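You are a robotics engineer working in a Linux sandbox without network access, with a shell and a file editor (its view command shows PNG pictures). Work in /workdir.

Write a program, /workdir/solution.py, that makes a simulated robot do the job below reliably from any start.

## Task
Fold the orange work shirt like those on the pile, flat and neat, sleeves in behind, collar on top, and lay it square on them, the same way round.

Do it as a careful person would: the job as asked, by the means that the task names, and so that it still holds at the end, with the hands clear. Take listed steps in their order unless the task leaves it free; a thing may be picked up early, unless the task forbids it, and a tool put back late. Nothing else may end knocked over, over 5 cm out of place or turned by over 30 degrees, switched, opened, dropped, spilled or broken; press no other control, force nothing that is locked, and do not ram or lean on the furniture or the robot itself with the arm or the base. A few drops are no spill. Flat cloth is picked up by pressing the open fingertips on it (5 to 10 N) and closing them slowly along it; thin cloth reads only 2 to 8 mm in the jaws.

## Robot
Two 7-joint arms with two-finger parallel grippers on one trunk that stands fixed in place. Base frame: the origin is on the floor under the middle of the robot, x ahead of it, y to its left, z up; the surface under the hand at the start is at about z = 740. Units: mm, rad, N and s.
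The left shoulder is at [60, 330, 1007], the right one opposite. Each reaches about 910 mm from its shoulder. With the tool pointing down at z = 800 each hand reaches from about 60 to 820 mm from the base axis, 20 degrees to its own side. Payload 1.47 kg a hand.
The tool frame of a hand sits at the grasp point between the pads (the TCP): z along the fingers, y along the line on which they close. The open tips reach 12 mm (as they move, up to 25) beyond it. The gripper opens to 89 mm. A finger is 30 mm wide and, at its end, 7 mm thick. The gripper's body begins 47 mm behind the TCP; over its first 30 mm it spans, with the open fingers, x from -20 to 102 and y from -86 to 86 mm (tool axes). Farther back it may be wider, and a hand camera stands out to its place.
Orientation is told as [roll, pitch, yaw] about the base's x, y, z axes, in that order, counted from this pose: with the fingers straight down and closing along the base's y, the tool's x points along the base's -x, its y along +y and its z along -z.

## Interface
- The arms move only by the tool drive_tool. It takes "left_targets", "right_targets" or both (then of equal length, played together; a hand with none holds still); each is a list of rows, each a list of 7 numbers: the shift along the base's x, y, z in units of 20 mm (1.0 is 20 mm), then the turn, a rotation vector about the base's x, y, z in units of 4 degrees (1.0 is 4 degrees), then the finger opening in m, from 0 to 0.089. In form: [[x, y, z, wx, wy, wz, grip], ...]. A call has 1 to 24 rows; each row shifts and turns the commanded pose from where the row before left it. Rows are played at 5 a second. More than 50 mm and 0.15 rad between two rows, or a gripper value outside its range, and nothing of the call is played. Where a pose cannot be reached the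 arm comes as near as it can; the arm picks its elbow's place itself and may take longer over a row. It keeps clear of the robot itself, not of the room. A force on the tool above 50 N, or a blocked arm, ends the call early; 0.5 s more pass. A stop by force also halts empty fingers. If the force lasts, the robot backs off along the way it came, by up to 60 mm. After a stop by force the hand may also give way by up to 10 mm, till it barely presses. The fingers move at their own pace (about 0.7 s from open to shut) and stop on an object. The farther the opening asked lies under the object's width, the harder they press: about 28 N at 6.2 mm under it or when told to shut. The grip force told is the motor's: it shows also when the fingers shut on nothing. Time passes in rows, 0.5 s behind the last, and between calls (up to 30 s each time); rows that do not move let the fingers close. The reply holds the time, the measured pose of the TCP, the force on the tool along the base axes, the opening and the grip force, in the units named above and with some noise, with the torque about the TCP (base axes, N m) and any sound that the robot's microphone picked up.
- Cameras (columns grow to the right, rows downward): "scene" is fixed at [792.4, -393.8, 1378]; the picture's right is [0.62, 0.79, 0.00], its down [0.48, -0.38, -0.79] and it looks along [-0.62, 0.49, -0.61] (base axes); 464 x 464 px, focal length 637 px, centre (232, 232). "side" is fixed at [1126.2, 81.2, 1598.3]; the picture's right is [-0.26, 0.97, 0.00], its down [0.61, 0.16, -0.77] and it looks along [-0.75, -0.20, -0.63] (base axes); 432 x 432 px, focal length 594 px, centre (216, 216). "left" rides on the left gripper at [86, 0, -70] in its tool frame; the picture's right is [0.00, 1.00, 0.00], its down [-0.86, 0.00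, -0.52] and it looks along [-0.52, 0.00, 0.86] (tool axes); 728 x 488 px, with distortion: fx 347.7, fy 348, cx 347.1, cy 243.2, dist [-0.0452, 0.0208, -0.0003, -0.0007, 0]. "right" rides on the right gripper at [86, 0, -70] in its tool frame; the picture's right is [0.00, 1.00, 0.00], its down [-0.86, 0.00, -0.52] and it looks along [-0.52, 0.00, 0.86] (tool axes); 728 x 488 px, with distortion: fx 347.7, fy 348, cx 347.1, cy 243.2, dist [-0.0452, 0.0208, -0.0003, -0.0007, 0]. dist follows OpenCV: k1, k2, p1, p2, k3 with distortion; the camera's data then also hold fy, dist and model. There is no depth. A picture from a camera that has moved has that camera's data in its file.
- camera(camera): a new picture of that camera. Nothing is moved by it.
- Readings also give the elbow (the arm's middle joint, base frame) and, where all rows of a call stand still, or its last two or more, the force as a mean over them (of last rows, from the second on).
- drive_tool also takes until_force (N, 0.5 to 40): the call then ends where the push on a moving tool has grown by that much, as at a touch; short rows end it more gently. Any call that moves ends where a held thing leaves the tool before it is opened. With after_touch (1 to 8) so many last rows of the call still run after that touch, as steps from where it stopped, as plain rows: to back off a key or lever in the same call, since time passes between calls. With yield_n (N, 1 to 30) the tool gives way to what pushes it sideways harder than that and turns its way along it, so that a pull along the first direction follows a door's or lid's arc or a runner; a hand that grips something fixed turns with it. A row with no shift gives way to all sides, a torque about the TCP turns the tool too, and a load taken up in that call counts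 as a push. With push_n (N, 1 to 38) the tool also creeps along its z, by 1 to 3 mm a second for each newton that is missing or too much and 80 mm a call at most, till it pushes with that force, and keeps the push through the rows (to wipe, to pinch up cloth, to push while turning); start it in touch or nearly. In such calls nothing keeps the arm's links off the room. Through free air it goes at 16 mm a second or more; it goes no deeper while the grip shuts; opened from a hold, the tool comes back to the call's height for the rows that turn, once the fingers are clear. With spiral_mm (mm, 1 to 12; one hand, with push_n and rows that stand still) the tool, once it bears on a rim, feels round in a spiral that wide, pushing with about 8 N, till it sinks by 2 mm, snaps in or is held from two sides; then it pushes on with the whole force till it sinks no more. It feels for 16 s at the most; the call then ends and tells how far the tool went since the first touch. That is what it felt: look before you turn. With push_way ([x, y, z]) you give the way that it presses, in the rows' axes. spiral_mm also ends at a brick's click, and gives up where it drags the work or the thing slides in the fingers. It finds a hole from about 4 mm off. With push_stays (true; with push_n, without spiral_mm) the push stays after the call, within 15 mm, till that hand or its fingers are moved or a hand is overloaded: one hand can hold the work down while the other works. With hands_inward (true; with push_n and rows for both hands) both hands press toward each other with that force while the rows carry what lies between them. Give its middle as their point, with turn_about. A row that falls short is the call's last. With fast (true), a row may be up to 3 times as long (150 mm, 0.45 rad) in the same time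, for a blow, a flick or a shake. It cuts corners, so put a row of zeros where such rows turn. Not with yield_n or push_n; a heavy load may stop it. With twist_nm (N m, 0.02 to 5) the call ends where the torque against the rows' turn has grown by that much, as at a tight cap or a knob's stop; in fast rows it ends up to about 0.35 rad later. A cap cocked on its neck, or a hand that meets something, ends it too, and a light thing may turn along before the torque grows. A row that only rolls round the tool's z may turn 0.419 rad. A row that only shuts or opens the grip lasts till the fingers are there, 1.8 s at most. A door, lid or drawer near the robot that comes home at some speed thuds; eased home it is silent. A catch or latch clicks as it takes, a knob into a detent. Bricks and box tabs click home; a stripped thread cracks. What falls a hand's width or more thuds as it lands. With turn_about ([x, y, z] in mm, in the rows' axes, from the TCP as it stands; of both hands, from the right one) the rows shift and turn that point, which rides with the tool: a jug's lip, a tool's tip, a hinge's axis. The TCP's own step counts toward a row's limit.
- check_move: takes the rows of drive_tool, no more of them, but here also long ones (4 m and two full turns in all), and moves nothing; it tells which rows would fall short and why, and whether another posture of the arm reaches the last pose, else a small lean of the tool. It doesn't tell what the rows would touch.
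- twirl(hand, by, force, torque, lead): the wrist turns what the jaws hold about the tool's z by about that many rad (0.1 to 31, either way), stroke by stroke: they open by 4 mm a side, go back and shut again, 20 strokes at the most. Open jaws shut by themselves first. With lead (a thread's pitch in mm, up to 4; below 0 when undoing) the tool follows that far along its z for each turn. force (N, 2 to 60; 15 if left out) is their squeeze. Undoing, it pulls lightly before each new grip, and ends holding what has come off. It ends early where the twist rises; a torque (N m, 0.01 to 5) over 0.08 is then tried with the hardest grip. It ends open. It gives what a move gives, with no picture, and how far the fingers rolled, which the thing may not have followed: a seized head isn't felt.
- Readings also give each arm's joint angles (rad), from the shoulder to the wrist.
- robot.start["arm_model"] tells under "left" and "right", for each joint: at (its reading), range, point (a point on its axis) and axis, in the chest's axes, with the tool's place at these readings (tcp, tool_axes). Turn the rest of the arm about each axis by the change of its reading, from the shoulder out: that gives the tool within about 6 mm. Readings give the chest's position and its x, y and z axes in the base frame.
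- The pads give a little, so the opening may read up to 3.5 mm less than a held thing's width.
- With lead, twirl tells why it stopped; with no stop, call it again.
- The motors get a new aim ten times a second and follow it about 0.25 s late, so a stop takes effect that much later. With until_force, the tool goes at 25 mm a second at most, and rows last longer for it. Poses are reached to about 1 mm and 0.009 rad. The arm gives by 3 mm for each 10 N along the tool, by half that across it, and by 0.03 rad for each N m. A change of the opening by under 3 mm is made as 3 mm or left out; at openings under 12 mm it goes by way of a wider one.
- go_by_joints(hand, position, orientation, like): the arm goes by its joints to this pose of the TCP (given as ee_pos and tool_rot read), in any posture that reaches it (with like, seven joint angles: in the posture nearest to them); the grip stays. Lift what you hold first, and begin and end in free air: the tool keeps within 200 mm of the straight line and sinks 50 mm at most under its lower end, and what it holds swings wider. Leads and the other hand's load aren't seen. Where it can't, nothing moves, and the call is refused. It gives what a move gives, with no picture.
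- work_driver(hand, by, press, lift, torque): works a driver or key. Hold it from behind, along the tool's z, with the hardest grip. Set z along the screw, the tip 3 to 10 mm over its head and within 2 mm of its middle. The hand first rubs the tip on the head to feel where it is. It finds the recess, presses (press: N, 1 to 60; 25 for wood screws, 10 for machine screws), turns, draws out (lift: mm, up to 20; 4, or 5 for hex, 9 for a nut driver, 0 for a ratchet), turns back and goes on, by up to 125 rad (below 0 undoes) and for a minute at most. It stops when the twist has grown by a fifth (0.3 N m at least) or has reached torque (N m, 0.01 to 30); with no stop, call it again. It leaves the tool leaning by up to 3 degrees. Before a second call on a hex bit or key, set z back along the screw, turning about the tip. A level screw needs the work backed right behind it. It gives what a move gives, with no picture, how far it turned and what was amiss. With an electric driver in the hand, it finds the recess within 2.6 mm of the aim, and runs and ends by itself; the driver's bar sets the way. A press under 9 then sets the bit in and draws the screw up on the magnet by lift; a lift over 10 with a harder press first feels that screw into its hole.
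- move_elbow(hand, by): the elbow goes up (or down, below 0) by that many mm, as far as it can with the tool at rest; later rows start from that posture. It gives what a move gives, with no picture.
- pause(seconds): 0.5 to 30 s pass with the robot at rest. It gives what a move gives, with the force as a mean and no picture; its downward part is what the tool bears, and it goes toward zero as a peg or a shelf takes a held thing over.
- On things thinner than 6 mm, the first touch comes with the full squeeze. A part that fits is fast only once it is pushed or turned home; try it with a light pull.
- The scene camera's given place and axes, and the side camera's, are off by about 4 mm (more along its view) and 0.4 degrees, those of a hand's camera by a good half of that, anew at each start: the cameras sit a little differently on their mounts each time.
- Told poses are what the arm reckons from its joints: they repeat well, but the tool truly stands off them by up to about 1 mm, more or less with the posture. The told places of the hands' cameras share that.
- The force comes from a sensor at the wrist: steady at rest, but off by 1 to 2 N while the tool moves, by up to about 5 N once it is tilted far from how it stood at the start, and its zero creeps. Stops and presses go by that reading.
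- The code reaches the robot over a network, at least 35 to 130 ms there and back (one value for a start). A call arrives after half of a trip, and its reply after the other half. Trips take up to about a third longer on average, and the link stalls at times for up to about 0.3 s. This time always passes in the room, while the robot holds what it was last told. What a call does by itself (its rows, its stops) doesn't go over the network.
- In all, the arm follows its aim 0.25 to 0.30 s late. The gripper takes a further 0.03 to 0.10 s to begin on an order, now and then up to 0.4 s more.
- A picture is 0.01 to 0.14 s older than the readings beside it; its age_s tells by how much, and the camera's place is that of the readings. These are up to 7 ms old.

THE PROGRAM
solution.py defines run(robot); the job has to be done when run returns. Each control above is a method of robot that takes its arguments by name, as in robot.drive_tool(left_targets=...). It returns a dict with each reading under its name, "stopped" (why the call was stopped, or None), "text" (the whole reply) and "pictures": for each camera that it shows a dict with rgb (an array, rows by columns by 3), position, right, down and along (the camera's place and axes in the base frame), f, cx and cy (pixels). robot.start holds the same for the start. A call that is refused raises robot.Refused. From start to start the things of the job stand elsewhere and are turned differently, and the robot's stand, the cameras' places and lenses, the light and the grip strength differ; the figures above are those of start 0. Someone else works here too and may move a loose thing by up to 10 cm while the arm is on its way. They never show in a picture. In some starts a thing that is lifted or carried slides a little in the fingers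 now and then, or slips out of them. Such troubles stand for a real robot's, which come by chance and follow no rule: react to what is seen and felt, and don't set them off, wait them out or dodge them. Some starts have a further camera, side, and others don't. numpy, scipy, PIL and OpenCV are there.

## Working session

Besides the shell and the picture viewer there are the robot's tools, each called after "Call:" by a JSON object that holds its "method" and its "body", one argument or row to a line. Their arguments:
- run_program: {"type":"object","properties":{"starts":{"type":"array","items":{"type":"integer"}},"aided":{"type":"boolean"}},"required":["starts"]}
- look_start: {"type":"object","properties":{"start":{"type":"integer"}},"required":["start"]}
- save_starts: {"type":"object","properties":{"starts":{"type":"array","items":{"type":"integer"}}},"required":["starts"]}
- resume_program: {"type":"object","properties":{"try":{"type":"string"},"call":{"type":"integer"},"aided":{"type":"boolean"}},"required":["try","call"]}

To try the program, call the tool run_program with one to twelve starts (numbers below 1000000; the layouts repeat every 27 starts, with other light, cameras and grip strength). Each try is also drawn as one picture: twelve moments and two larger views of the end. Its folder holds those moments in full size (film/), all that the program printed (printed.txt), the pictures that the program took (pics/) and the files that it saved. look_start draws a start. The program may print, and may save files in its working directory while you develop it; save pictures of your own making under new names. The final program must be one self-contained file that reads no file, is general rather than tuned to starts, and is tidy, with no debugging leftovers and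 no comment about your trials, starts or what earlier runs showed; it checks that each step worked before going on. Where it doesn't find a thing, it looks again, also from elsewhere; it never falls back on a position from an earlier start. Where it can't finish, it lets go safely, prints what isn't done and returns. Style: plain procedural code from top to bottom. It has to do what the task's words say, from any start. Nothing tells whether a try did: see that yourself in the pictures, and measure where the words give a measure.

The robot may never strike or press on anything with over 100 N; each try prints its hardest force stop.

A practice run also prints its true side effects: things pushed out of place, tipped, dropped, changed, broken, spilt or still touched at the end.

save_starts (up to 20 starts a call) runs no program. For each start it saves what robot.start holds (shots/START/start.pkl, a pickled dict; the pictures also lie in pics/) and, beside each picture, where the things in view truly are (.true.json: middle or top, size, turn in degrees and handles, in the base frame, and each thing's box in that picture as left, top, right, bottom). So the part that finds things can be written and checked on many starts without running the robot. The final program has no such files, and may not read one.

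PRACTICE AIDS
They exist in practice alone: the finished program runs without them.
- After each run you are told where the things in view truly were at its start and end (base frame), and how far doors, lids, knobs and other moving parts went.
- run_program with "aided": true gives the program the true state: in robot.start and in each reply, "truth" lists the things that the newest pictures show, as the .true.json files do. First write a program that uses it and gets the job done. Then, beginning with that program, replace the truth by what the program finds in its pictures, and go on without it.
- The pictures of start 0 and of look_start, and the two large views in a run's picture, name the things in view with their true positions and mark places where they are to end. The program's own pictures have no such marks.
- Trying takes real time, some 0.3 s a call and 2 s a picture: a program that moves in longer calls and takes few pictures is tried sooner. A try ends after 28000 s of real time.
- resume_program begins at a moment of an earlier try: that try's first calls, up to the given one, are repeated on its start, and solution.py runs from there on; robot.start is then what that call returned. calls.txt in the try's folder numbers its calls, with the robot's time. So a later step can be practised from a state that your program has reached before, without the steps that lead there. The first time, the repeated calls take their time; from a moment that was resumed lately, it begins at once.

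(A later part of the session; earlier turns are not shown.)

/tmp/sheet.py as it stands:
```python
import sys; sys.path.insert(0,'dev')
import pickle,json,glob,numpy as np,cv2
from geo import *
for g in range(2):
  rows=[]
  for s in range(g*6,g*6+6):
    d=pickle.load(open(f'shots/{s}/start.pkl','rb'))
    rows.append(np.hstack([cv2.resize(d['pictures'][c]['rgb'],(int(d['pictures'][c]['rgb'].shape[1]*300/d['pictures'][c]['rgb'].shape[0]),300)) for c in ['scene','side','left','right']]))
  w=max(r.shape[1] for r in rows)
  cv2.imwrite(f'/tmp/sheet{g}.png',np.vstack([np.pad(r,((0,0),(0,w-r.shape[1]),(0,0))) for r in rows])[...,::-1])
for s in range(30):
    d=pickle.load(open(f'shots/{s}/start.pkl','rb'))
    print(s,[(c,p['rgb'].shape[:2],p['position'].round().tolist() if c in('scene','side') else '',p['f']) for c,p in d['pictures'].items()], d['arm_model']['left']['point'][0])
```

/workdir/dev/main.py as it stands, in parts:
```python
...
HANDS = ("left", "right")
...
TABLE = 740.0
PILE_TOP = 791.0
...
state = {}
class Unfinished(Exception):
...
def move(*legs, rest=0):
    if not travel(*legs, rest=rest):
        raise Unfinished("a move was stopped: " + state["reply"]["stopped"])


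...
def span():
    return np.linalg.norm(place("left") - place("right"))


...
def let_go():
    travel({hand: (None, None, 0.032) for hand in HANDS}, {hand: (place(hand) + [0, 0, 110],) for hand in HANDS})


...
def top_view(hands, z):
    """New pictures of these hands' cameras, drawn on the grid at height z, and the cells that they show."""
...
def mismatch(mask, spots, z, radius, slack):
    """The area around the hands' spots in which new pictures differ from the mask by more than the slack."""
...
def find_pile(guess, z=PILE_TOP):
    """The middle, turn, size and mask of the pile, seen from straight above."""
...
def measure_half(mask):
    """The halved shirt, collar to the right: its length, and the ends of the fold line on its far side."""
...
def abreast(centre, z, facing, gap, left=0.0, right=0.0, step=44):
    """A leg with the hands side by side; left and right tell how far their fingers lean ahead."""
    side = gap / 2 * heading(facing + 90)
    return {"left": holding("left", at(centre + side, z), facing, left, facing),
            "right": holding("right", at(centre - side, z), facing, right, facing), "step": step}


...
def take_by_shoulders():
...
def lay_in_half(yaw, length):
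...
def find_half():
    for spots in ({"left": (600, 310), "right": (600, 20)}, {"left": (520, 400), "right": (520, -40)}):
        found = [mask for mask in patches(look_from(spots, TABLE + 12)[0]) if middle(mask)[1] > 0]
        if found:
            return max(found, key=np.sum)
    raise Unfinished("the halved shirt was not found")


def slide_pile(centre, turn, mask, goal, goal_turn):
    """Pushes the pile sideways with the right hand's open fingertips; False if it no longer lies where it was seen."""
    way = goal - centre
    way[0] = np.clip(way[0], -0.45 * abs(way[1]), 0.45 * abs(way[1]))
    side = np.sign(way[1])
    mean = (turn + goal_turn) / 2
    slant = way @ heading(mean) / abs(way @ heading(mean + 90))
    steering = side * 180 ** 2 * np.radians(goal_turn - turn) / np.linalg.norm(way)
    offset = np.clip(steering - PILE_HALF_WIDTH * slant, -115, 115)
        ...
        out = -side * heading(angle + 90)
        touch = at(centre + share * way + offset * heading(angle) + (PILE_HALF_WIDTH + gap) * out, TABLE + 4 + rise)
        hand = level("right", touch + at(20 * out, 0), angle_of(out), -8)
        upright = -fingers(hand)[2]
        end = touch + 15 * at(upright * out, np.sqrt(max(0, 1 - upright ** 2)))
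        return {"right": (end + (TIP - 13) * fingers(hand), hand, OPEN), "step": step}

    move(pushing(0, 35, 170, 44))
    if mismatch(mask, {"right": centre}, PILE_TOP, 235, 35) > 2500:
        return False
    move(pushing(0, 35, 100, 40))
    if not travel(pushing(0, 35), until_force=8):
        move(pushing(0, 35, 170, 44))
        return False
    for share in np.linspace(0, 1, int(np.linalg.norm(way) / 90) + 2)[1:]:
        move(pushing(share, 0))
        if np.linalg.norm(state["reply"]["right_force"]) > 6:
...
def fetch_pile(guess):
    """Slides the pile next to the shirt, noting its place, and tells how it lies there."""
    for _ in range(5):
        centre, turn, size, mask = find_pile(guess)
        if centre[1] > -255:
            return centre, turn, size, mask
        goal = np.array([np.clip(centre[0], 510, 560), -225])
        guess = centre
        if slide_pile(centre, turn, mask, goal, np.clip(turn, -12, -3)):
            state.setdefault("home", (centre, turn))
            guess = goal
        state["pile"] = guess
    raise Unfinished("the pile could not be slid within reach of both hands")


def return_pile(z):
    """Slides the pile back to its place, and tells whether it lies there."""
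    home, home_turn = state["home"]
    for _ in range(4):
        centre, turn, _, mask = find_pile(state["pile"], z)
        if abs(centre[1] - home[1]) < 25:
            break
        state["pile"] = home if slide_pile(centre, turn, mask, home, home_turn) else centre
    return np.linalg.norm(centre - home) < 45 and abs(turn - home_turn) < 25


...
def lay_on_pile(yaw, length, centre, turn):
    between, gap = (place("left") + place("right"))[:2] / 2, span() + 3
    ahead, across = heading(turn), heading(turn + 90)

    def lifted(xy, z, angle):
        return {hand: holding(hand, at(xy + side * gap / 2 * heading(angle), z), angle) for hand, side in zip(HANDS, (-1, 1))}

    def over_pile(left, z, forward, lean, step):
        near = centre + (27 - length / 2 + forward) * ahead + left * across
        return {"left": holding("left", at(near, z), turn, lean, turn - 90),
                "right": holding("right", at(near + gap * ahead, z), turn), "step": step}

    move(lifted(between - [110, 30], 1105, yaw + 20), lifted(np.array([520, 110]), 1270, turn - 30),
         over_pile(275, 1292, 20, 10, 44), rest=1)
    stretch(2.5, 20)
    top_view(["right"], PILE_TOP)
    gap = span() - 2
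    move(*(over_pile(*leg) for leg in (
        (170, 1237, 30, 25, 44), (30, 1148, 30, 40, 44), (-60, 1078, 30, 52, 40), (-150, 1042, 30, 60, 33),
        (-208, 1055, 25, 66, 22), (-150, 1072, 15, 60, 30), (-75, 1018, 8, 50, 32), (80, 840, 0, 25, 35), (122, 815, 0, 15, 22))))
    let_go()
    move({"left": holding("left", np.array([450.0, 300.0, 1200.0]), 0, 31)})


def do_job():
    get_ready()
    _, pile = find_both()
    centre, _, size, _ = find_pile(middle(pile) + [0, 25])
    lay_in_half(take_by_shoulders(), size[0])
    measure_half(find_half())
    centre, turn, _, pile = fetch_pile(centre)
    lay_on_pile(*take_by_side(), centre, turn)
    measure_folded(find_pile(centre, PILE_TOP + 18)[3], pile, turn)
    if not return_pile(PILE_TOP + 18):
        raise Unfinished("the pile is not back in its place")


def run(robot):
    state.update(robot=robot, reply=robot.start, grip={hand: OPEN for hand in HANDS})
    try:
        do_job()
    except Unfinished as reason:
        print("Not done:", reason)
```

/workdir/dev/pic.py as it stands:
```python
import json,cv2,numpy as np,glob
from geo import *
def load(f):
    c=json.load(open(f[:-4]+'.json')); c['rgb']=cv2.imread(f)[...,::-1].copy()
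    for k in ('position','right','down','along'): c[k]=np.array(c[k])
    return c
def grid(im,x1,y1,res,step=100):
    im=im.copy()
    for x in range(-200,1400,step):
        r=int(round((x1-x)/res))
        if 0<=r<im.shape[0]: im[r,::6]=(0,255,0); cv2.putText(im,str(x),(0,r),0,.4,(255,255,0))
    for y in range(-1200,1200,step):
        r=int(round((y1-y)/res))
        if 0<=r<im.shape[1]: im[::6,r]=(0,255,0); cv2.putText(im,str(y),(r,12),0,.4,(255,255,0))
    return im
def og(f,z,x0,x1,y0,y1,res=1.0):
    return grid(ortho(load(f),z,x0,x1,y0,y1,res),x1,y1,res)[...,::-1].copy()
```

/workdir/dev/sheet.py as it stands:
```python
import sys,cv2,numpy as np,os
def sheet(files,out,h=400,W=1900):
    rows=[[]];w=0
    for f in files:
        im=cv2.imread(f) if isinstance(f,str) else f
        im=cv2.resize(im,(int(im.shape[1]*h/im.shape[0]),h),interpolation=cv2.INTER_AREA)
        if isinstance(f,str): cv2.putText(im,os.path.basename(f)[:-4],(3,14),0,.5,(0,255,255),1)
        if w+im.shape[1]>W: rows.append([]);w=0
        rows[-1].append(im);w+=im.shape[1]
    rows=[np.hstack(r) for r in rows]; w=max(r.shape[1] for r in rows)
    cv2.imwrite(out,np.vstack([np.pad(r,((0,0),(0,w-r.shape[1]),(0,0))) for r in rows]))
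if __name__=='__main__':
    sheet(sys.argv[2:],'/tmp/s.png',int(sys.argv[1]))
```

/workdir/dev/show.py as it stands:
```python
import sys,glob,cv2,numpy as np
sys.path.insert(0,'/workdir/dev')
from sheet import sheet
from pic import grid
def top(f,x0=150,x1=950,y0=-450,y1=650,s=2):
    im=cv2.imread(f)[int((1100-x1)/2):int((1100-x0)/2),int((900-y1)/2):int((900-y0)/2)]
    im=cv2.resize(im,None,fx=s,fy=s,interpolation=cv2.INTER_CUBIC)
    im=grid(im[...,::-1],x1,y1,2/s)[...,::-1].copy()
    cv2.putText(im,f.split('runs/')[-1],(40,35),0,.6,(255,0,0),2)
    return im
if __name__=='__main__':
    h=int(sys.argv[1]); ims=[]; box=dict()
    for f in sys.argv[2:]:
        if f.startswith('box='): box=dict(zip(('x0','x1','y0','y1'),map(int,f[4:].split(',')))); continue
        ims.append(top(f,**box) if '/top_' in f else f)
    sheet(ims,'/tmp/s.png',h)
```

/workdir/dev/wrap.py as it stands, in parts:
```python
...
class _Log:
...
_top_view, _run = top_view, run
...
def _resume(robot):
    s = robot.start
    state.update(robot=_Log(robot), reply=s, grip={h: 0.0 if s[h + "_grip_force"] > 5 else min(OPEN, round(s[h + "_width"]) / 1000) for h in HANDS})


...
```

View /tmp/s.png

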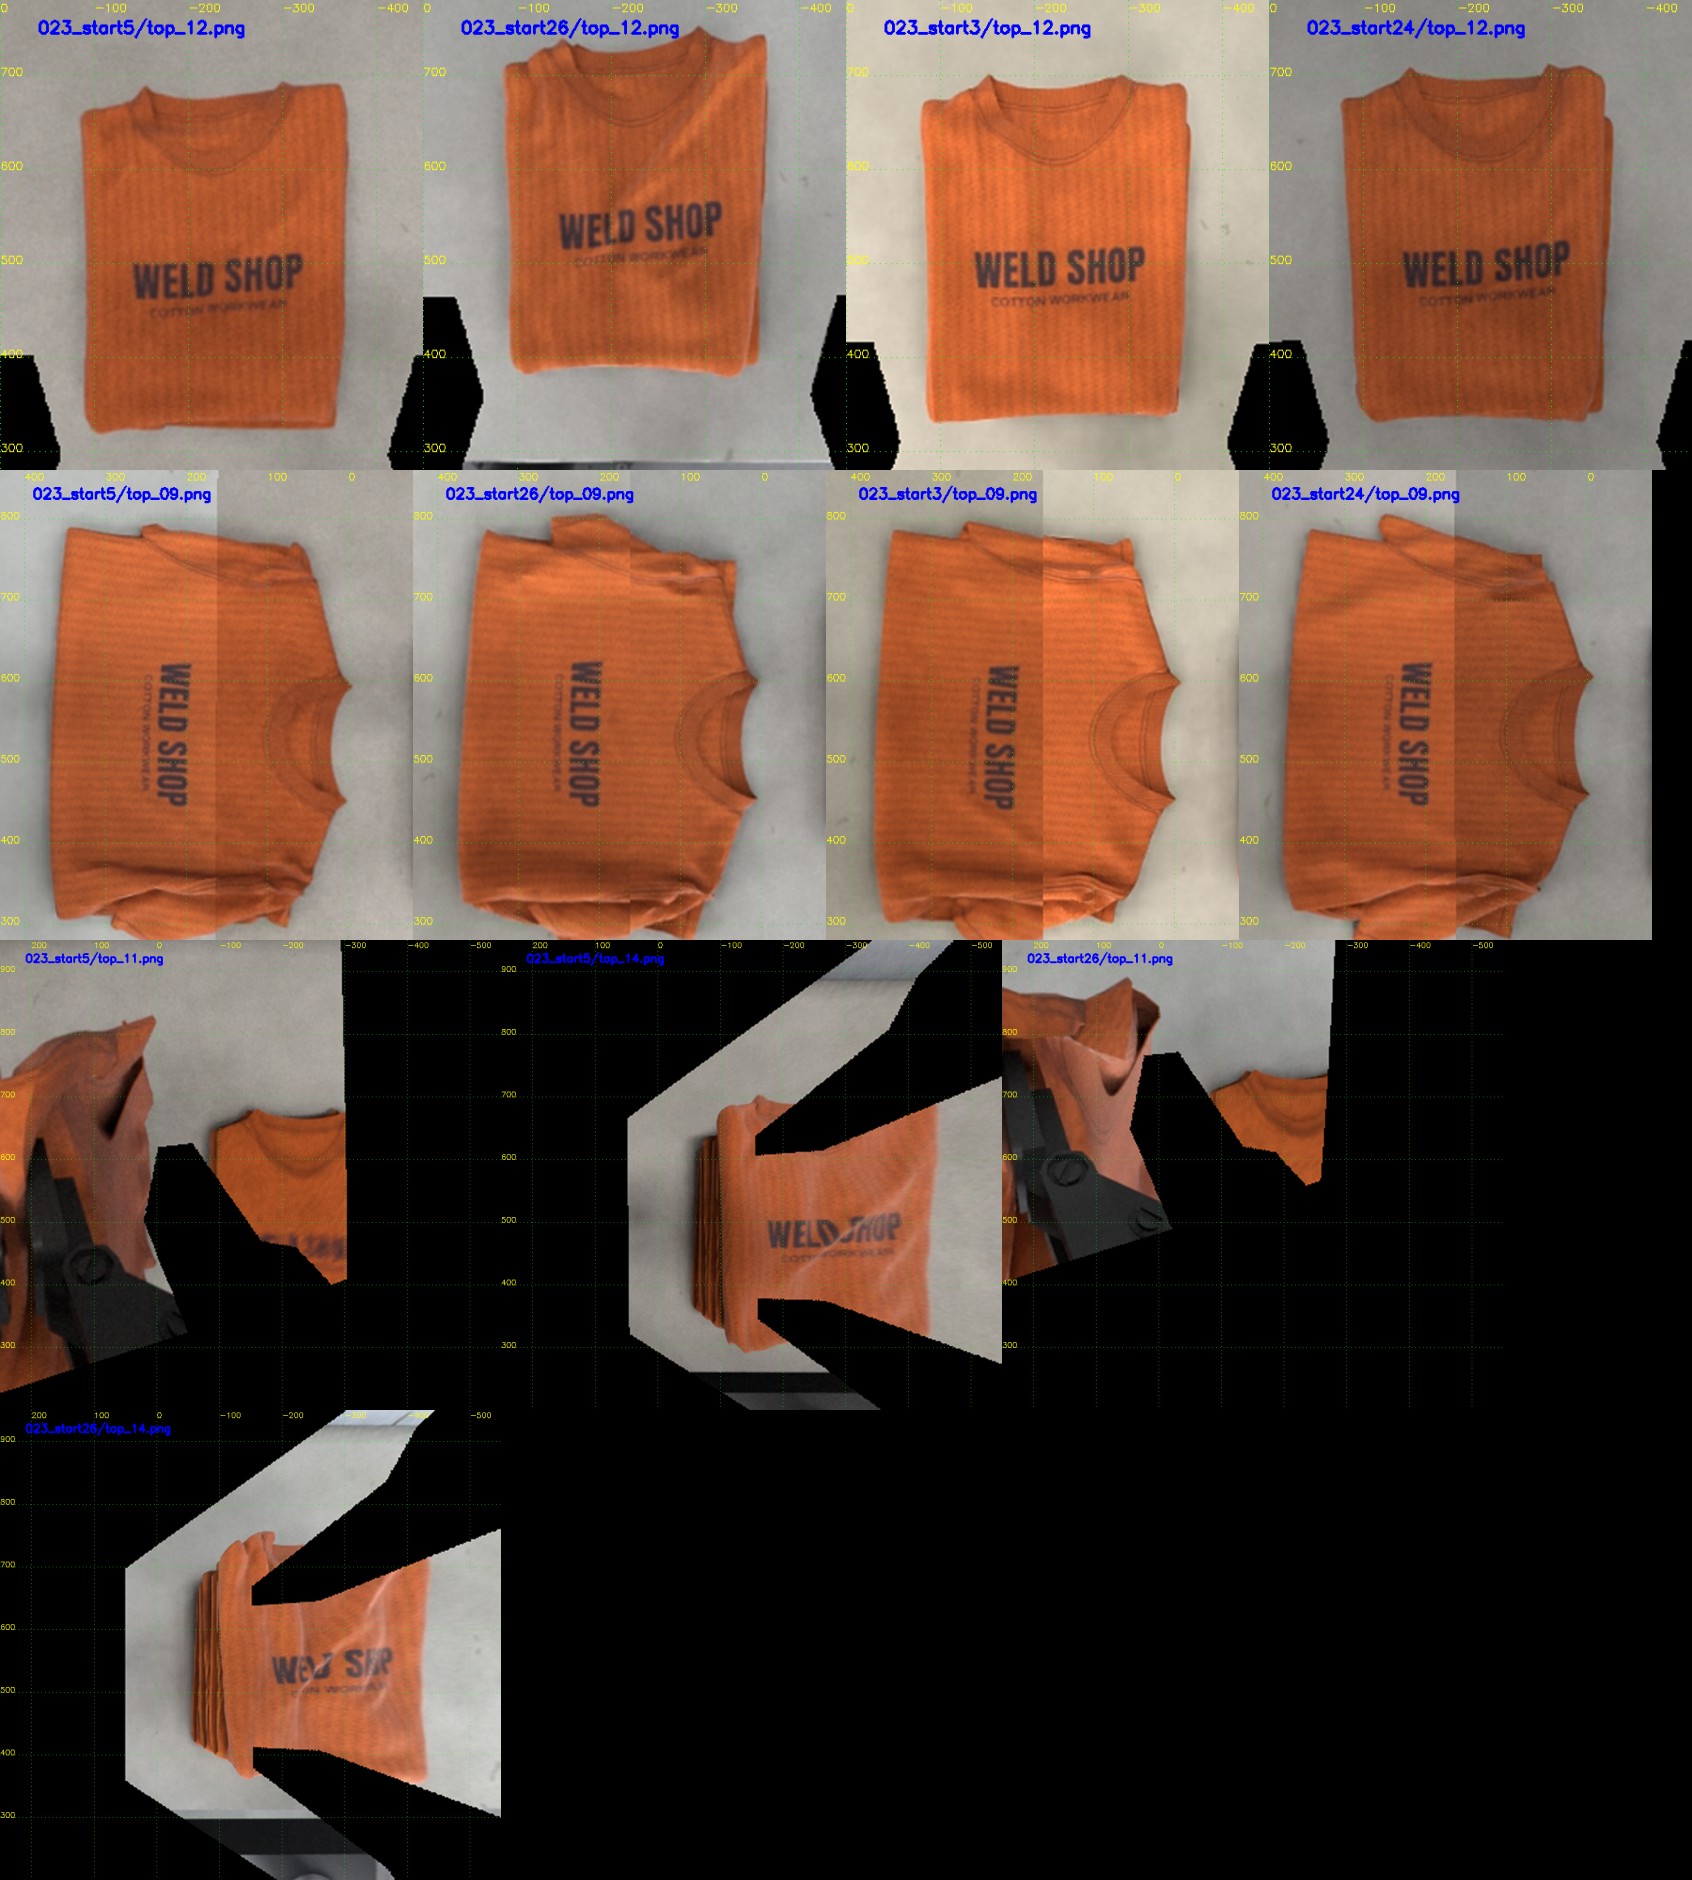

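```bash
cd /workdir && python3 - <<'EOF'
s = open('dev/main.py').read()

def rep(old, new):
    global s
    assert s.count(old) == 1, (s.count(old), old)
    s = s.replace(old, new)

rep("def slide_pile(centre, turn, mask, goal, goal_turn):", "def slide_pile(centre, turn, goal, goal_turn, mask=None):")
rep('''    if mismatch(mask, {"right": centre}, PILE_TOP, 235, 35) > 2500:''', '''    if mask is not None and mismatch(mask, {"right": centre}, PILE_TOP, 235, 35) > 2500:''')
rep("slide_pile(centre, turn, mask, goal, np.clip(turn, -12, -3))", "slide_pile(centre, turn, goal, np.clip(turn, -12, -3), mask)")
rep('''        centre, turn, _, mask = find_pile(state["pile"], z)''', '''        centre, turn, _, _ = find_pile(state["pile"], z)''')
rep("slide_pile(centre, turn, mask, home, home_turn)", "slide_pile(centre, turn, home, home_turn)")
rep('''        (170, 1237, 30, 25, 44), (30, 1148, 30, 40, 44), (-60, 1078, 30, 52, 40), (-150, 1042, 30, 60, 33),
        (-208, 1055, 25, 66, 22), (-150, 1072, 15, 60, 30), (-75, 1018, 8, 50, 32), (80, 840, 0, 25, 35), (122, 815, 0, 15, 22))))''',
'''        (165, 1237, 24, 25, 44), (25, 1148, 22, 40, 44), (-65, 1078, 18, 52, 40), (-155, 1042, 14, 60, 33),
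        (-214, 1055, 10, 66, 22), (-155, 1072, 6, 60, 30), (-80, 1018, 3, 50, 32), (75, 840, 0, 25, 35), (118, 815, 0, 15, 22))))''')
rep("over_pile(275, 1292, 20, 10, 44)", "over_pile(270, 1292, 20, 10, 44)")
rep("lay_in_half(take_by_shoulders(), size[0])", "lay_in_half(take_by_shoulders(), size[0] - 5)")
open('dev/main.py', 'w').write(s)
w = open('dev/wrap.py').read()
w = w.replace('''def run(robot):
    _run(_Log(robot))''', '''def run(robot):
    import io, contextlib
    out = io.StringIO()
    try:
        with contextlib.redirect_stdout(out):
            _run(_Log(robot))
    finally:
        open("log.txt", "w").write(out.getvalue())
        print("".join(l for l in out.getvalue().splitlines(True) if "STOP" in l or "measure_" in l or "fault" in l or l[0] not in "# "), end="")''')
open('dev/wrap.py', 'w').write(w)
EOF
cat dev/main.py dev/wrap.py > solution.py
```

```text
(no output)
```

Call:
{"method": "run_program", "body": {
  "starts": [2,4,6,10],
  "aided": true
}}

```text
start 2: the program ran to its end; ended at 141 s after 68 calls; force stops 0; side effects: none; picture: runs/024_start2/film.png
truly, at the start (base frame, mm): orange work shirt middle [397.0, -33.0, 759.0], its own corners (two of the hem, then the upper outer ends) [[317.0, 204.0, 742.0], [316.0, -243.0, 745.0], [485.0, -211.0, 741.0], [415.0, 167.0, 741.0]], the middle of its top edge [504.0, -53.0, 742.0], 37% lying open; folded orange work shirt middle [469.0, -537.0, 789.0], turned -93.0 degrees; folded orange work shirt middle [482.0, -532.0, 769.0], turned -92.0 degrees; folded orange work shirt middle [475.0, -542.0, 749.0], turned -94.0 degrees
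truly, at the end (base frame, mm): orange work shirt middle [462.0, -541.0, 811.0], its own corners (two of the hem, then the upper outer ends) [[633.0, -473.0, 800.0], [581.0, -530.0, 800.0], [523.0, -461.0, 800.0], [511.0, -576.0, 808.0]], the middle of its top edge [642.0, -552.0, 800.0], 28% lying open; folded orange work shirt middle [477.0, -542.0, 789.0], turned -91.0 degrees
   measure_half -> [{'left': [685, 325], 'right': [676, 58]}, [348, 151], [354, 296], 317.8]
   measure_half -> [{'left': [686, 324], 'right': [677, 58]}, [348, 151], [354, 297], 317.6]
   measure_folded -> [[19, -2, 0, 0], -6.9, 149.0]

start 4: the program ran to its end; ended at 82 s after 42 calls; force stops 0; side effects: wear pile was pushed out of place; picture: runs/024_start4/film.png
truly, at the start (base frame, mm): orange work shirt middle [457.0, -75.0, 759.0], its own corners (two of the hem, then the upper outer ends) [[415.0, 172.0, 742.0], [343.0, -269.0, 745.0], [515.0, -265.0, 741.0], [507.0, 119.0, 741.0]], the middle of its top edge [559.0, -112.0, 742.0], 37% lying open; folded orange work shirt middle [439.0, -601.0, 789.0], turned -85.0 degrees; folded orange work shirt middle [449.0, -588.0, 769.0], turned -84.0 degrees; folded orange work shirt middle [445.0, -598.0, 749.0], turned -87.0 degrees
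truly, at the end (base frame, mm): orange work shirt middle [537.0, 207.0, 749.0], its own corners (two of the hem, then the upper outer ends) [[748.0, 57.0, 742.0], [286.0, 101.0, 751.0], [335.0, 220.0, 746.0], [741.0, 184.0, 745.0]], the middle of its top edge [537.0, 60.0, 745.0], 46% lying open
   measure_half -> [{'left': [686, 340], 'right': [723, 74]}, [324, 107], [365, 287], 314.3]
   measure_half -> [{'left': [686, 340], 'right': [723, 74]}, [324, 108], [365, 286], 314.2]
Not done: a place is out of the right hand's reach

start 6: the program ran to its end; ended at 141 s after 70 calls; force stops 0; side effects: none; picture: runs/024_start6/film.png
truly, at the start (base frame, mm): orange work shirt middle [421.0, 74.0, 759.0], its own corners (two of the hem, then the upper outer ends) [[362.0, 317.0, 742.0], [322.0, -128.0, 745.0], [494.0, -111.0, 741.0], [457.0, 271.0, 741.0]], the middle of its top edge [526.0, 44.0, 742.0], 37% lying open
truly, at the end (base frame, mm): orange work shirt middle [493.0, -516.0, 811.0], its own corners (two of the hem, then the upper outer ends) [[639.0, -421.0, 801.0], [595.0, -484.0, 801.0], [536.0, -430.0, 800.0], [562.0, -545.0, 811.0]], the middle of its top edge [668.0, -479.0, 801.0], 28% lying open; folded orange work shirt middle [513.0, -506.0, 789.0], turned -77.0 degrees
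   measure_half -> [{'left': [667, 328], 'right': [674, 65]}, [358, 134], [364, 283], 324.4]
   measure_half -> [{'left': [667, 329], 'right': [673, 66]}, [359, 136], [364, 284], 324.9]
   measure_folded -> [[26, 6, 0, -2], -7.9, 151.1]

start 10: the program ran to its end; ended at 128 s after 67 calls; force stops 0; side effects: none; picture: runs/024_start10/film.png
truly, at the start (base frame, mm): orange work shirt middle [463.0, 65.0, 759.0], its own corners (two of the hem, then the upper outer ends) [[358.0, 292.0, 742.0], [404.0, -153.0, 745.0], [569.0, -104.0, 741.0], [460.0, 265.0, 741.0]], the middle of its top edge [572.0, 55.0, 742.0], 37% lying open; folded orange work shirt middle [604.0, -431.0, 789.0], turned -90.0 degrees; folded orange work shirt middle [615.0, -424.0, 769.0], turned -89.0 degrees; folded orange work shirt middle [611.0, -433.0, 749.0], turned -92.0 degrees
truly, at the end (base frame, mm): orange work shirt middle [582.0, -438.0, 811.0], its own corners (two of the hem, then the upper outer ends) [[740.0, -385.0, 800.0], [717.0, -450.0, 800.0], [638.0, -359.0, 800.0], [619.0, -452.0, 817.0]], the middle of its top edge [758.0, -445.0, 800.0], 28% lying open; folded orange work shirt middle [596.0, -435.0, 789.0], turned -91.0 degrees
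   measure_half -> [{'left': [685, 324], 'right': [670, 57]}, [354, 157], [358, 305], 321.8]
   measure_half -> [{'left': [684, 324], 'right': [671, 57]}, [353, 155], [358, 304], 321.7]
   measure_folded -> [[5, 0, 4, -4], -7.8, 150.0]
```

```bash
cd /workdir; cat runs/024_start4/log.txt | cut -c1-220 | head -32; python3 dev/show.py 470 box=280,780,-450,0 runs/024_start{2,6,10}/top_12.png box=230,860,-80,430 runs/024_start{2,6,10,4}/top_09.png
```

```text
#1 g0 t=3.9/3 l[450, 250, 1300] F[-0.1, 0.4, 0.0] w88.8 r[410, -342, 1034] F[0.1, 0.0, -0.6] w88.8 
#2 g0 t=7.4/5 l[450, 250, 1300] F[-0.2, 0.2, 0.3] w88.8 r[450, -250, 1300] F[0.3, 0.4, 0.3] w88.8 
#3 d3 t=8.8/7 l[467, 200, 1220] F[0.1, -0.2, 0.3] w88.8 r[467, -260, 1220] F[0.5, 0.3, -0.1] w88.8 
   truth own [[415, 172, 742], [343, -269, 745], [515, -265, 741], [507, 119, 741]] neck [559.0, -112.0, 742.0] top 806.0 corners [[621, 89, 743], [347, 134, 786], [308, -260, 770], [647, -285, 743]]
   view 1 745.0
#6 d9 t=11.7/11 r[406, -624, 1222] F[0.6, 0.6, 0.3] w88.8 
   truth pile [439.0, -601.0, 789.0] 5.0
   view 2 791.0
   find_pile -> [[437, -608], 5.7, [354, 281], 'mask']
#8 d9 t=14.3/15 l[467, 200, 1222] F[-0.1, 0.1, 0.1] w88.8 r[467, -259, 1222] F[0.3, 0.2, 0.1] w88.8 
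   view 3 745.0
   find_shoulders -> [{'left': [601, 75], 'right': [640, -259]}, 6.5]
#11 d10 t=18.0/21 l[602, 75, 866] F[0.3, 0.3, 0.2] w88.8 r[639, -260, 864] F[0.2, 0.0, 0.1] w88.8 
   view 4 750.0
   mismatch -> 0.0
#14 d4 t=20.6/33 l[602, 75, 782] F[0.0, 0.2, -0.4] w45.1 r[639, -260, 783] F[0.1, 0.2, -0.1] w44.7 
#15 d11 t=29.5/138 l[604, 75, 769] F[1.0, 1.0, 6.8] w7.6 r[641, -259, 767] F[0.3, 0.2, 6.8] w3.6 
#16 d3 t=30.7/153 l[582, 76, 844] F[0.4, -0.1, -0.2] w7.1 r[619, -259, 843] F[0.0, -0.1, -0.6] w3.1 
#17 d23 t=36.0/210 l[707, -54, 1379] F[-0.9, 0.2, -0.4] w6.3 r[344, -72, 1395] F[1.5, 0.4, -0.6] w3.1 
#18 d2 t=37.0/218 l[711, -53, 1380] F[-1.0, 0.1, -0.1] w6.3 r[343, -72, 1394] F[1.2, 0.3, -0.5] w3.1 
#19 d2 t=38.0/226 l[713, -53, 1380] F[-1.4, 0.3, -0.1] w6.3 r[339, -72, 1394] F[1.5, 0.3, -0.3] w3.1 
#20 d24 t=43.6/272 l[730, 259, 940] F[-0.2, 0.2, -0.4] w4.0 r[350, 247, 939] F[-0.1, 0.2, -0.5] w3.1 
#21 d12 t=46.8/301 l[730, 96, 780] F[0.0, 0.1, 1.5] w4.0 r[350, 96, 780] F[0.2, 0.0, 0.0] w3.1 
#22 d4 t=48.8/316 l[729, 96, 890] F[-0.1, 0.0, 0.0] w31.9 r[350, 95, 890] F[-0.1, -0.2, -0.5] w31.9 
#23 d13 t=52.4/319 l[548, 310, 1222] F[-0.1, 0.2, 0.5] w88.4 r[547, 20, 1222] F[0.5, 0.2, -0.1] w88.8 
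   truth own [[748, 57, 742], [286, 101, 751], [335, 220, 746], [741, 184, 745]] neck [537.0, 60.0, 745.0] top 781.0 corners [[752, 53, 752], [787, 346, 742], [308, 351, 743], [286, 101, 751]]
   view 5 752.0
   measure_half -> [{'left': [686, 340], 'right': [723, 74]}, [324, 107], [365, 287], 314.3]
#26 d15 t=56.4/324 r[383, -608, 1222] F[0.8, 0.7, 0.4] w88.8 
   view 6 791.0
   find_pile -> [[437, -608], 5.7, [354, 282], 'mask']
#28 d13 t=59.8/330 r[414, -805, 928] F[0.1, 0.4, 0.1] w88.8 
```

View /tmp/s.png

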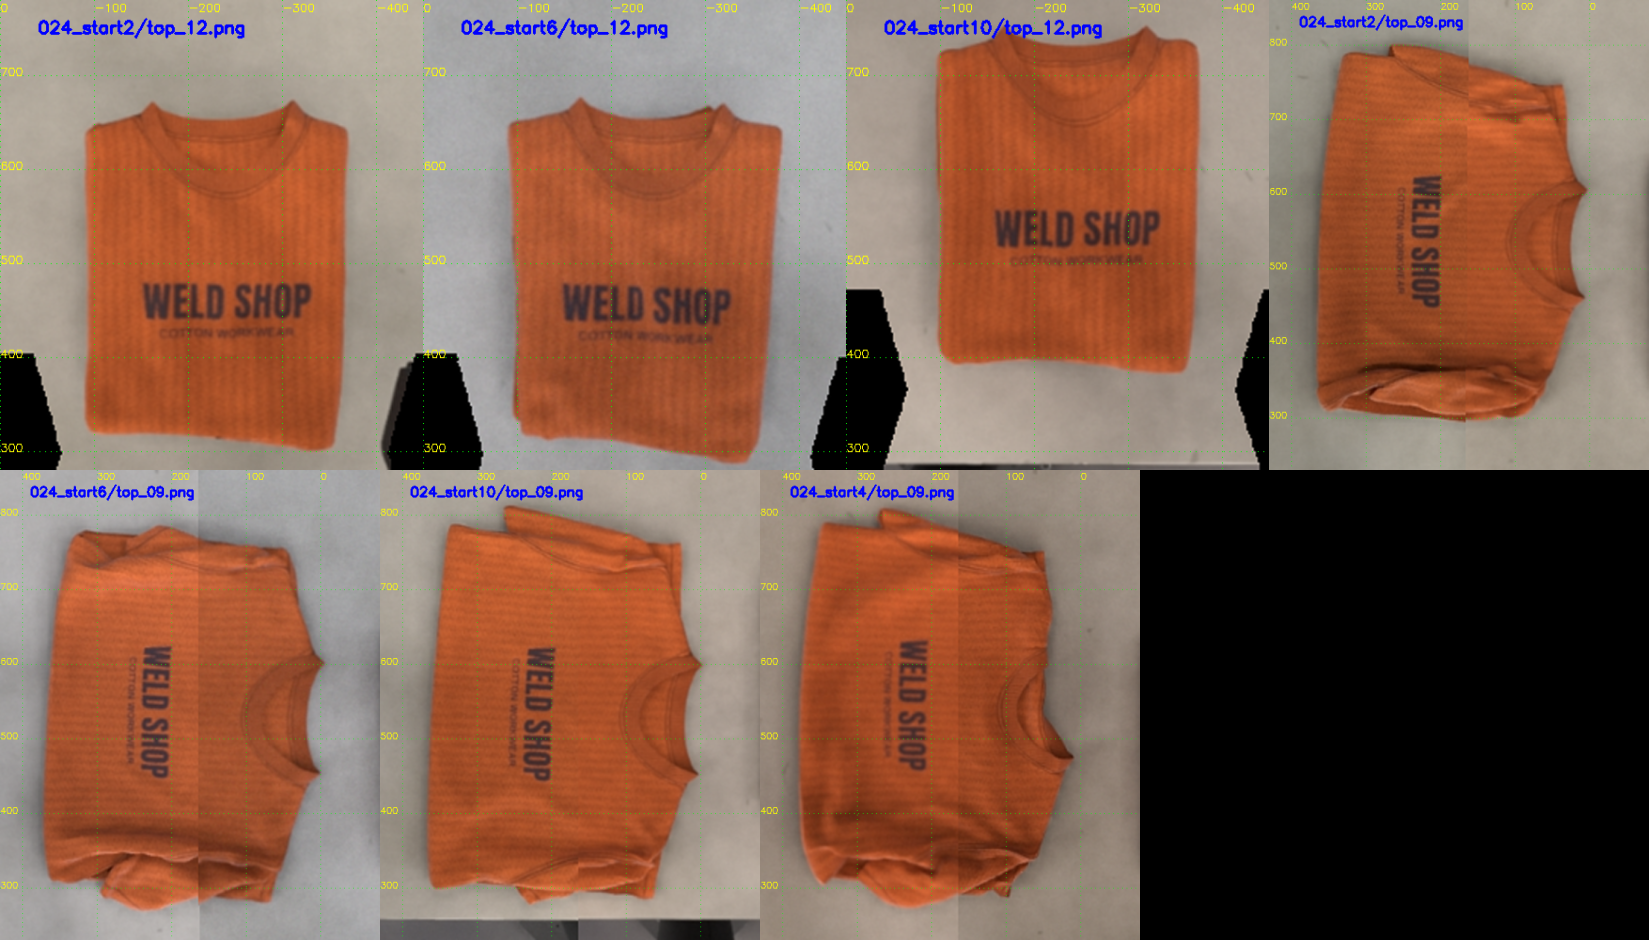

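```bash
cd /workdir && ls runs/024_start4/film runs/024_start4/pics | tr '\n' ' '; cat runs/024_start4/calls.txt | head -24 | tr '\n' ';'; python3 dev/show.py 460 runs/024_start4/film/0[2-6]*.png box=400,800,-350,200 runs/024_start4/top_04.png
```

```text
runs/024_start4/film: 00_0s.png 01_7s.png 02_14s.png 03_21s.png 04_29s.png 05_36s.png 06_49s.png 07_56s.png 08_66s.png 09_72s.png 10_79s.png 11_82s.png  runs/024_start4/pics: 000_left.json 000_left.png 000_right.json 000_right.png 000_scene.json 000_scene.png 000_side.json 000_side.png 005_left.json 005_left.png 006_right.json 006_right.png 008_right.json 008_right.png 011_left.json 011_left.png 012_right.json 012_right.png 014_left.json 014_left.png 015_right.json 015_right.png 031_left.json 031_left.png 032_right.json 032_right.png 035_right.json 035_right.png 037_right.json 037_right.png 050_right.json 050_right.png 052_left.json 052_left.png 053_right.json 053_right.png 1 3.9 s go_by_joints;2 7.4 s go_by_joints;3 8.8 s drive_tool;4 8.8 s camera;5 9.0 s camera;6 11.7 s drive_tool;7 11.7 s camera;8 14.3 s drive_tool;9 14.3 s camera;10 14.5 s camera;11 18.0 s drive_tool;12 18.1 s camera;13 18.3 s camera;14 20.6 s drive_tool;15 29.5 s drive_tool;16 30.7 s drive_tool;17 36.0 s drive_tool;18 37.0 s drive_tool;19 38.0 s drive_tool;20 43.6 s drive_tool;21 46.8 s drive_tool;22 48.8 s drive_tool;23 52.4 s drive_tool;24 52.5 s camera;
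```

View /tmp/s.png

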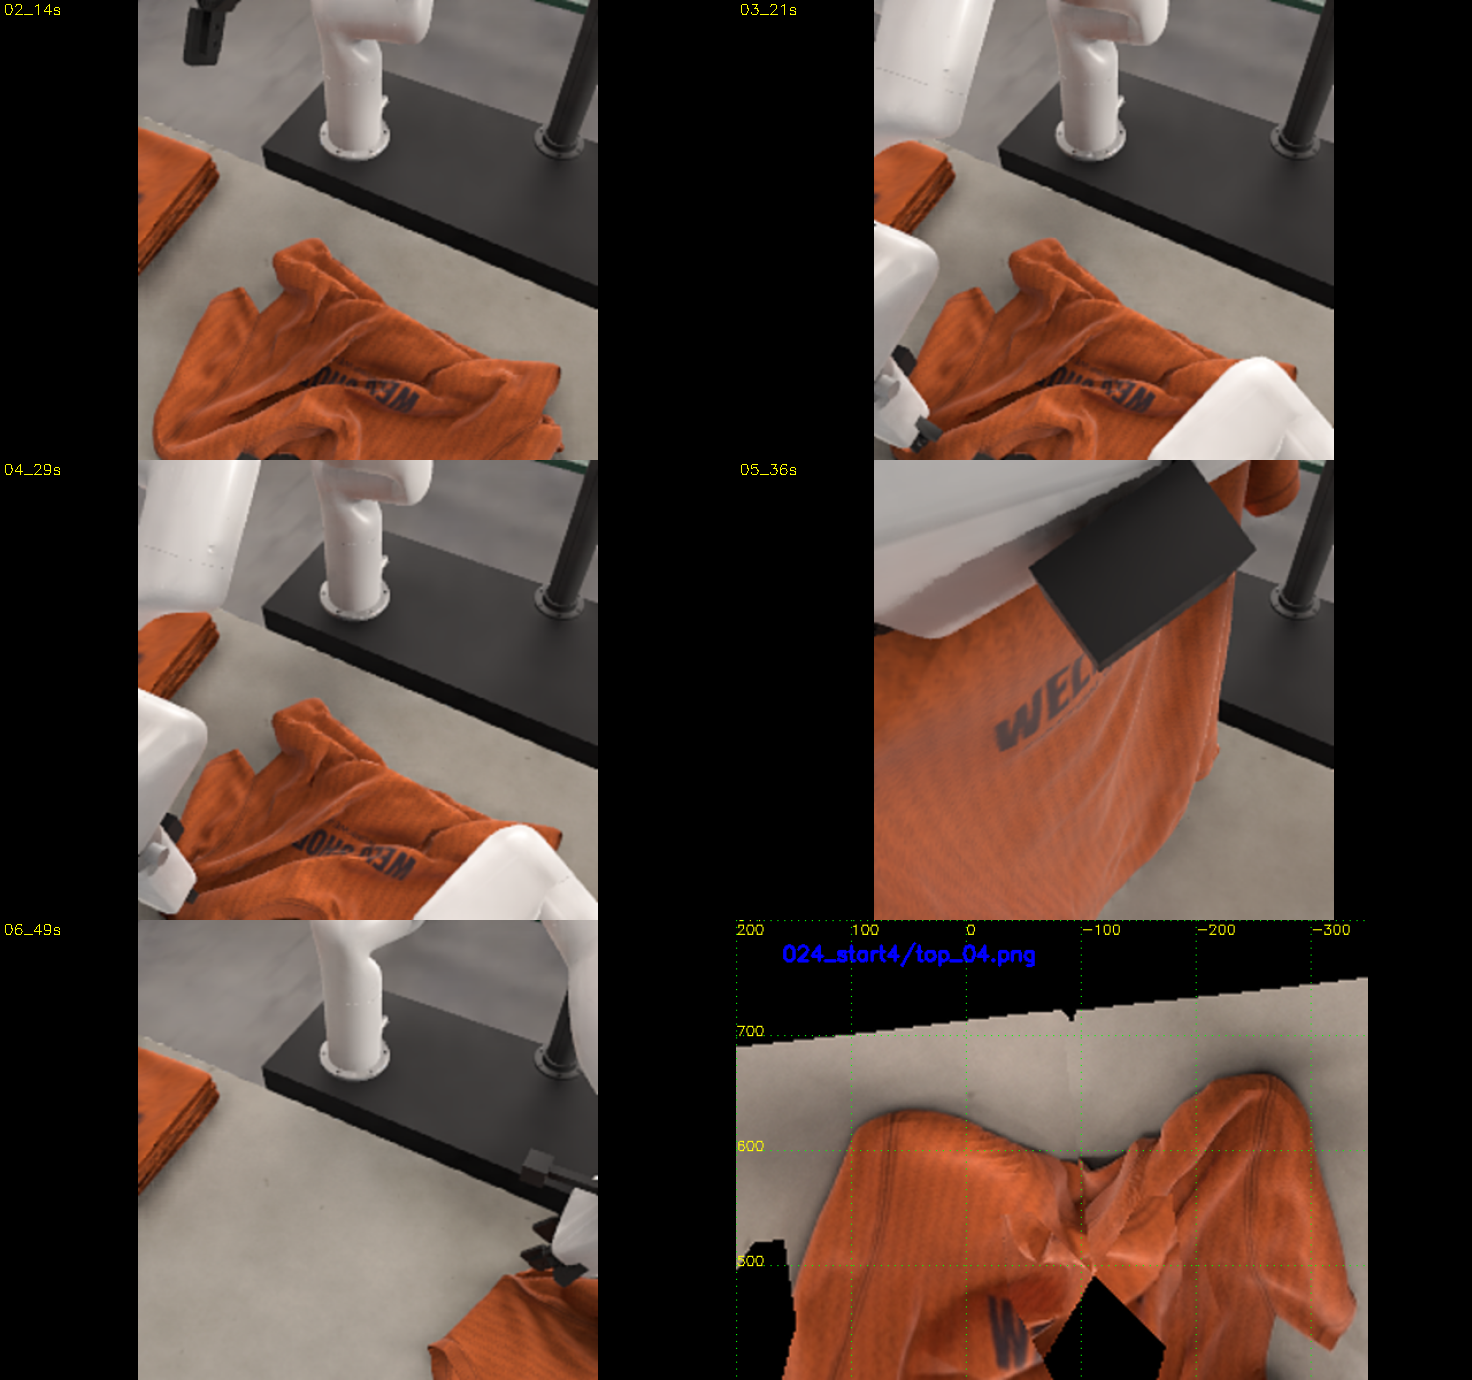

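```bash
cd /workdir && cat > dev/t_collar.py <<'EOF'


def snap(tag):
    for h in HANDS:
        cv2.imwrite("s_%s_%s.png" % (tag, h), state["robot"].camera(camera=h)["pictures"][h]["rgb"][..., ::-1])


def run(robot):
    _resume(robot)
    crease, length = np.array([540.0, 350.0]), 349
    gap, turning = span() - 8, TABLE + length - 86
    snap("0")
    legs = [abreast(crease + [0, y], z, -90, gap, left, right, step) for y, z, left, right, step in (
        (-340, 1272, 0, -20, 40), (-140, 1230, 0, -45, 40), (-5, turning + 30, 0, -55, 40), (0, turning, 0, -55, 15),
        (-72, turning - 70, 0, -35, 30), (141 - length, 810, 20, 15, 33), (85 - length, 775, 28, 28, 22),
        (83 - length, 758, 28, 28, 17))]
    move(*legs[:4]); snap("1")
    move(*legs[4:6]); snap("2")
    move(legs[6]); snap("3")
    move(legs[7]); snap("4")
    top_view(HANDS, TABLE + 8)
    let_go()
    measure_half(find_half())
EOF
cat dev/main.py dev/wrap.py dev/t_collar.py > solution.py
```

```text
(no output)
```

Call:
{"method": "resume_program", "body": {
  "try": "024_start4",
  "call": 22,
  "aided": true
}}

```text
start 4: the program ran to its end; ended at 68 s after 21 calls; force stops 0; side effects: none; picture: runs/025_start4/film.png
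truly, at the start (base frame, mm): orange work shirt middle [457.0, -75.0, 759.0], its own corners (two of the hem, then the upper outer ends) [[415.0, 172.0, 742.0], [343.0, -269.0, 745.0], [515.0, -265.0, 741.0], [507.0, 119.0, 741.0]], the middle of its top edge [559.0, -112.0, 742.0], 37% lying open; folded orange work shirt middle [439.0, -601.0, 789.0], turned -85.0 degrees; folded orange work shirt middle [449.0, -588.0, 769.0], turned -84.0 degrees; folded orange work shirt middle [445.0, -598.0, 749.0], turned -87.0 degrees
truly, at the end (base frame, mm): orange work shirt middle [537.0, 207.0, 749.0], its own corners (two of the hem, then the upper outer ends) [[745.0, 55.0, 742.0], [286.0, 101.0, 751.0], [335.0, 220.0, 746.0], [741.0, 184.0, 745.0]], the middle of its top edge [537.0, 60.0, 745.0], 46% lying open
   truth own [[748, 57, 742], [286, 101, 751], [335, 220, 746], [741, 184, 745]] neck [537.0, 60.0, 745.0] top 781.0 corners [[752, 53, 752], [787, 346, 742], [308, 351, 743], [286, 101, 751]]
#3 d24 t=54.6/317 l[724, 347, 1048] F[0.3, 0.0, 0.0] w31.9 r[355, 326, 1036] F[0.1, 0.2, 0.2] w31.9 
#4 d2 t=55.7/319 l[723, 350, 1028] F[-0.4, 0.1, 0.0] w31.9 r[355, 331, 1018] F[0.4, -0.1, 0.2] w31.9 
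#7 d11 t=58.7/324 l[726, 150, 834] F[-0.1, -0.1, 0.2] w31.9 r[355, 148, 836] F[0.4, 0.2, 0.5] w31.9 
#10 d4 t=60.5/333 l[725, 98, 797] F[-0.1, -0.2, -0.3] w31.9 r[354, 97, 796] F[0.1, 0.2, -0.4] w31.9 
#13 d1 t=61.7/344 l[725, 96, 780] F[-0.2, 0.0, 0.0] w31.9 r[354, 96, 779] F[0.4, -0.2, -0.1] w31.9 
   view 1 748.0
#18 d4 t=64.5/365 l[726, 96, 889] F[0.1, -0.1, -0.2] w31.9 r[354, 96, 889] F[0.0, -0.1, -0.1] w31.9 
#19 d13 t=67.9/368 l[546, 310, 1221] F[-0.3, -0.2, 0.1] w88.4 r[548, 20, 1223] F[0.9, 0.3, 0.3] w88.8 
   view 2 752.0
   measure_half -> [{'left': [686, 340], 'right': [724, 74]}, [326, 106], [366, 286], 314.5]
```

Call:
{"method": "resume_program", "body": {
  "try": "024_start4",
  "call": 19,
  "aided": true
}}

```text
start 4: the program ran to its end; ended at 56 s after 20 calls; force stops 0; side effects: none; picture: runs/026_start4/film.png
truly, at the start (base frame, mm): orange work shirt middle [457.0, -75.0, 759.0], its own corners (two of the hem, then the upper outer ends) [[415.0, 172.0, 742.0], [343.0, -269.0, 745.0], [515.0, -265.0, 741.0], [507.0, 119.0, 741.0]], the middle of its top edge [559.0, -112.0, 742.0], 37% lying open; folded orange work shirt middle [439.0, -601.0, 789.0], turned -85.0 degrees; folded orange work shirt middle [449.0, -588.0, 769.0], turned -84.0 degrees; folded orange work shirt middle [445.0, -598.0, 749.0], turned -87.0 degrees
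truly, at the end (base frame, mm): orange work shirt middle [535.0, 207.0, 749.0], its own corners (two of the hem, then the upper outer ends) [[736.0, 46.0, 742.0], [276.0, 98.0, 747.0], [331.0, 213.0, 757.0], [738.0, 180.0, 752.0]], the middle of its top edge [535.0, 66.0, 746.0], 46% lying open
   truth own [[756, -18, 787], [291, -27, 805], [326, -78, 1242], [754, -84, 1256]] neck [542.0, -101.0, 1318.0] top 1389.0 corners [[781, -82, 1188], [744, -4, 836], [293, 1, 1214], [314, -72, 1229]]
   truth own [[756, -19, 787], [290, -27, 805], [326, -78, 1242], [754, -84, 1256]] neck [542.0, -104.0, 1319.0] top 1389.0 corners [[781, -82, 1188], [744, -5, 836], [292, 0, 1214], [314, -72, 1229]]
#3 d19 t=42.7/258 l[728, 350, 1027] F[0.1, 0.1, 0.0] w6.3 r[351, 329, 1018] F[0.4, 0.3, 0.1] w3.1 
   truth own [[741, 82, 743], [280, 108, 752], [334, 334, 891], [736, 357, 879]] neck [538.0, 335.0, 930.0] top 1033.0 corners [[761, 395, 771], [297, 409, 863], [280, 108, 752], [751, 84, 750]]
#6 d11 t=45.9/294 l[729, 151, 834] F[-0.7, -0.1, -0.3] w6.1 r[351, 148, 834] F[0.2, -0.1, -0.2] w3.1 
   truth own [[742, 82, 743], [280, 108, 752], [325, 234, 755], [734, 225, 753]] neck [537.0, 97.0, 753.0] top 831.0 corners [[751, 83, 750], [775, 393, 744], [308, 387, 758], [280, 108, 752]]
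#9 d4 t=47.5/313 l[729, 97, 797] F[0.2, 0.4, 0.4] w6.1 r[351, 99, 797] F[0.1, 0.3, 0.2] w3.1 
   truth own [[739, 47, 742], [277, 101, 749], [331, 215, 757], [737, 180, 752]] neck [535.0, 67.0, 746.0] top 795.0 corners [[748, 46, 749], [792, 344, 751], [326, 373, 763], [277, 101, 749]]
#12 d2 t=48.8/327 l[730, 95, 780] F[-0.4, 0.2, 0.8] w6.1 r[350, 96, 780] F[0.4, 0.1, 0.2] w3.1 
   truth own [[736, 46, 742], [277, 100, 749], [331, 212, 757], [737, 180, 752]] neck [535.0, 66.0, 746.0] top 779.0 corners [[748, 46, 745], [792, 341, 752], [326, 371, 764], [277, 100, 749]]
   view 1 748.0
#17 d4 t=52.2/355 l[730, 96, 889] F[0.0, 0.0, 0.1] w31.9 r[350, 95, 889] F[0.2, 0.2, -0.6] w31.9 
#18 d13 t=55.6/359 l[546, 310, 1222] F[-0.3, 0.4, 0.1] w88.8 r[548, 20, 1222] F[0.9, 0.6, 0.0] w88.8 
   truth own [[736, 46, 742], [276, 98, 747], [331, 213, 757], [738, 180, 752]] neck [535.0, 66.0, 746.0] top 779.0 corners [[748, 45, 746], [792, 343, 751], [326, 371, 763], [276, 98, 747]]
   view 2 752.0
   measure_half -> [{'left': [690, 335], 'right': [710, 64]}, [321, 117], [345, 347], 319.5]
```

```bash
cd /workdir && d=runs/026_start4; python3 dev/show.py 310 $d/s_0_left.png $d/s_0_right.png $d/s_1_left.png $d/s_1_right.png $d/s_2_left.png $d/s_2_right.png $d/s_3_left.png $d/s_3_right.png $d/s_4_left.png $d/s_4_right.png box=230,860,-120,430 $d/top_01.png $d/top_02.png
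```

```text
(no output)
```

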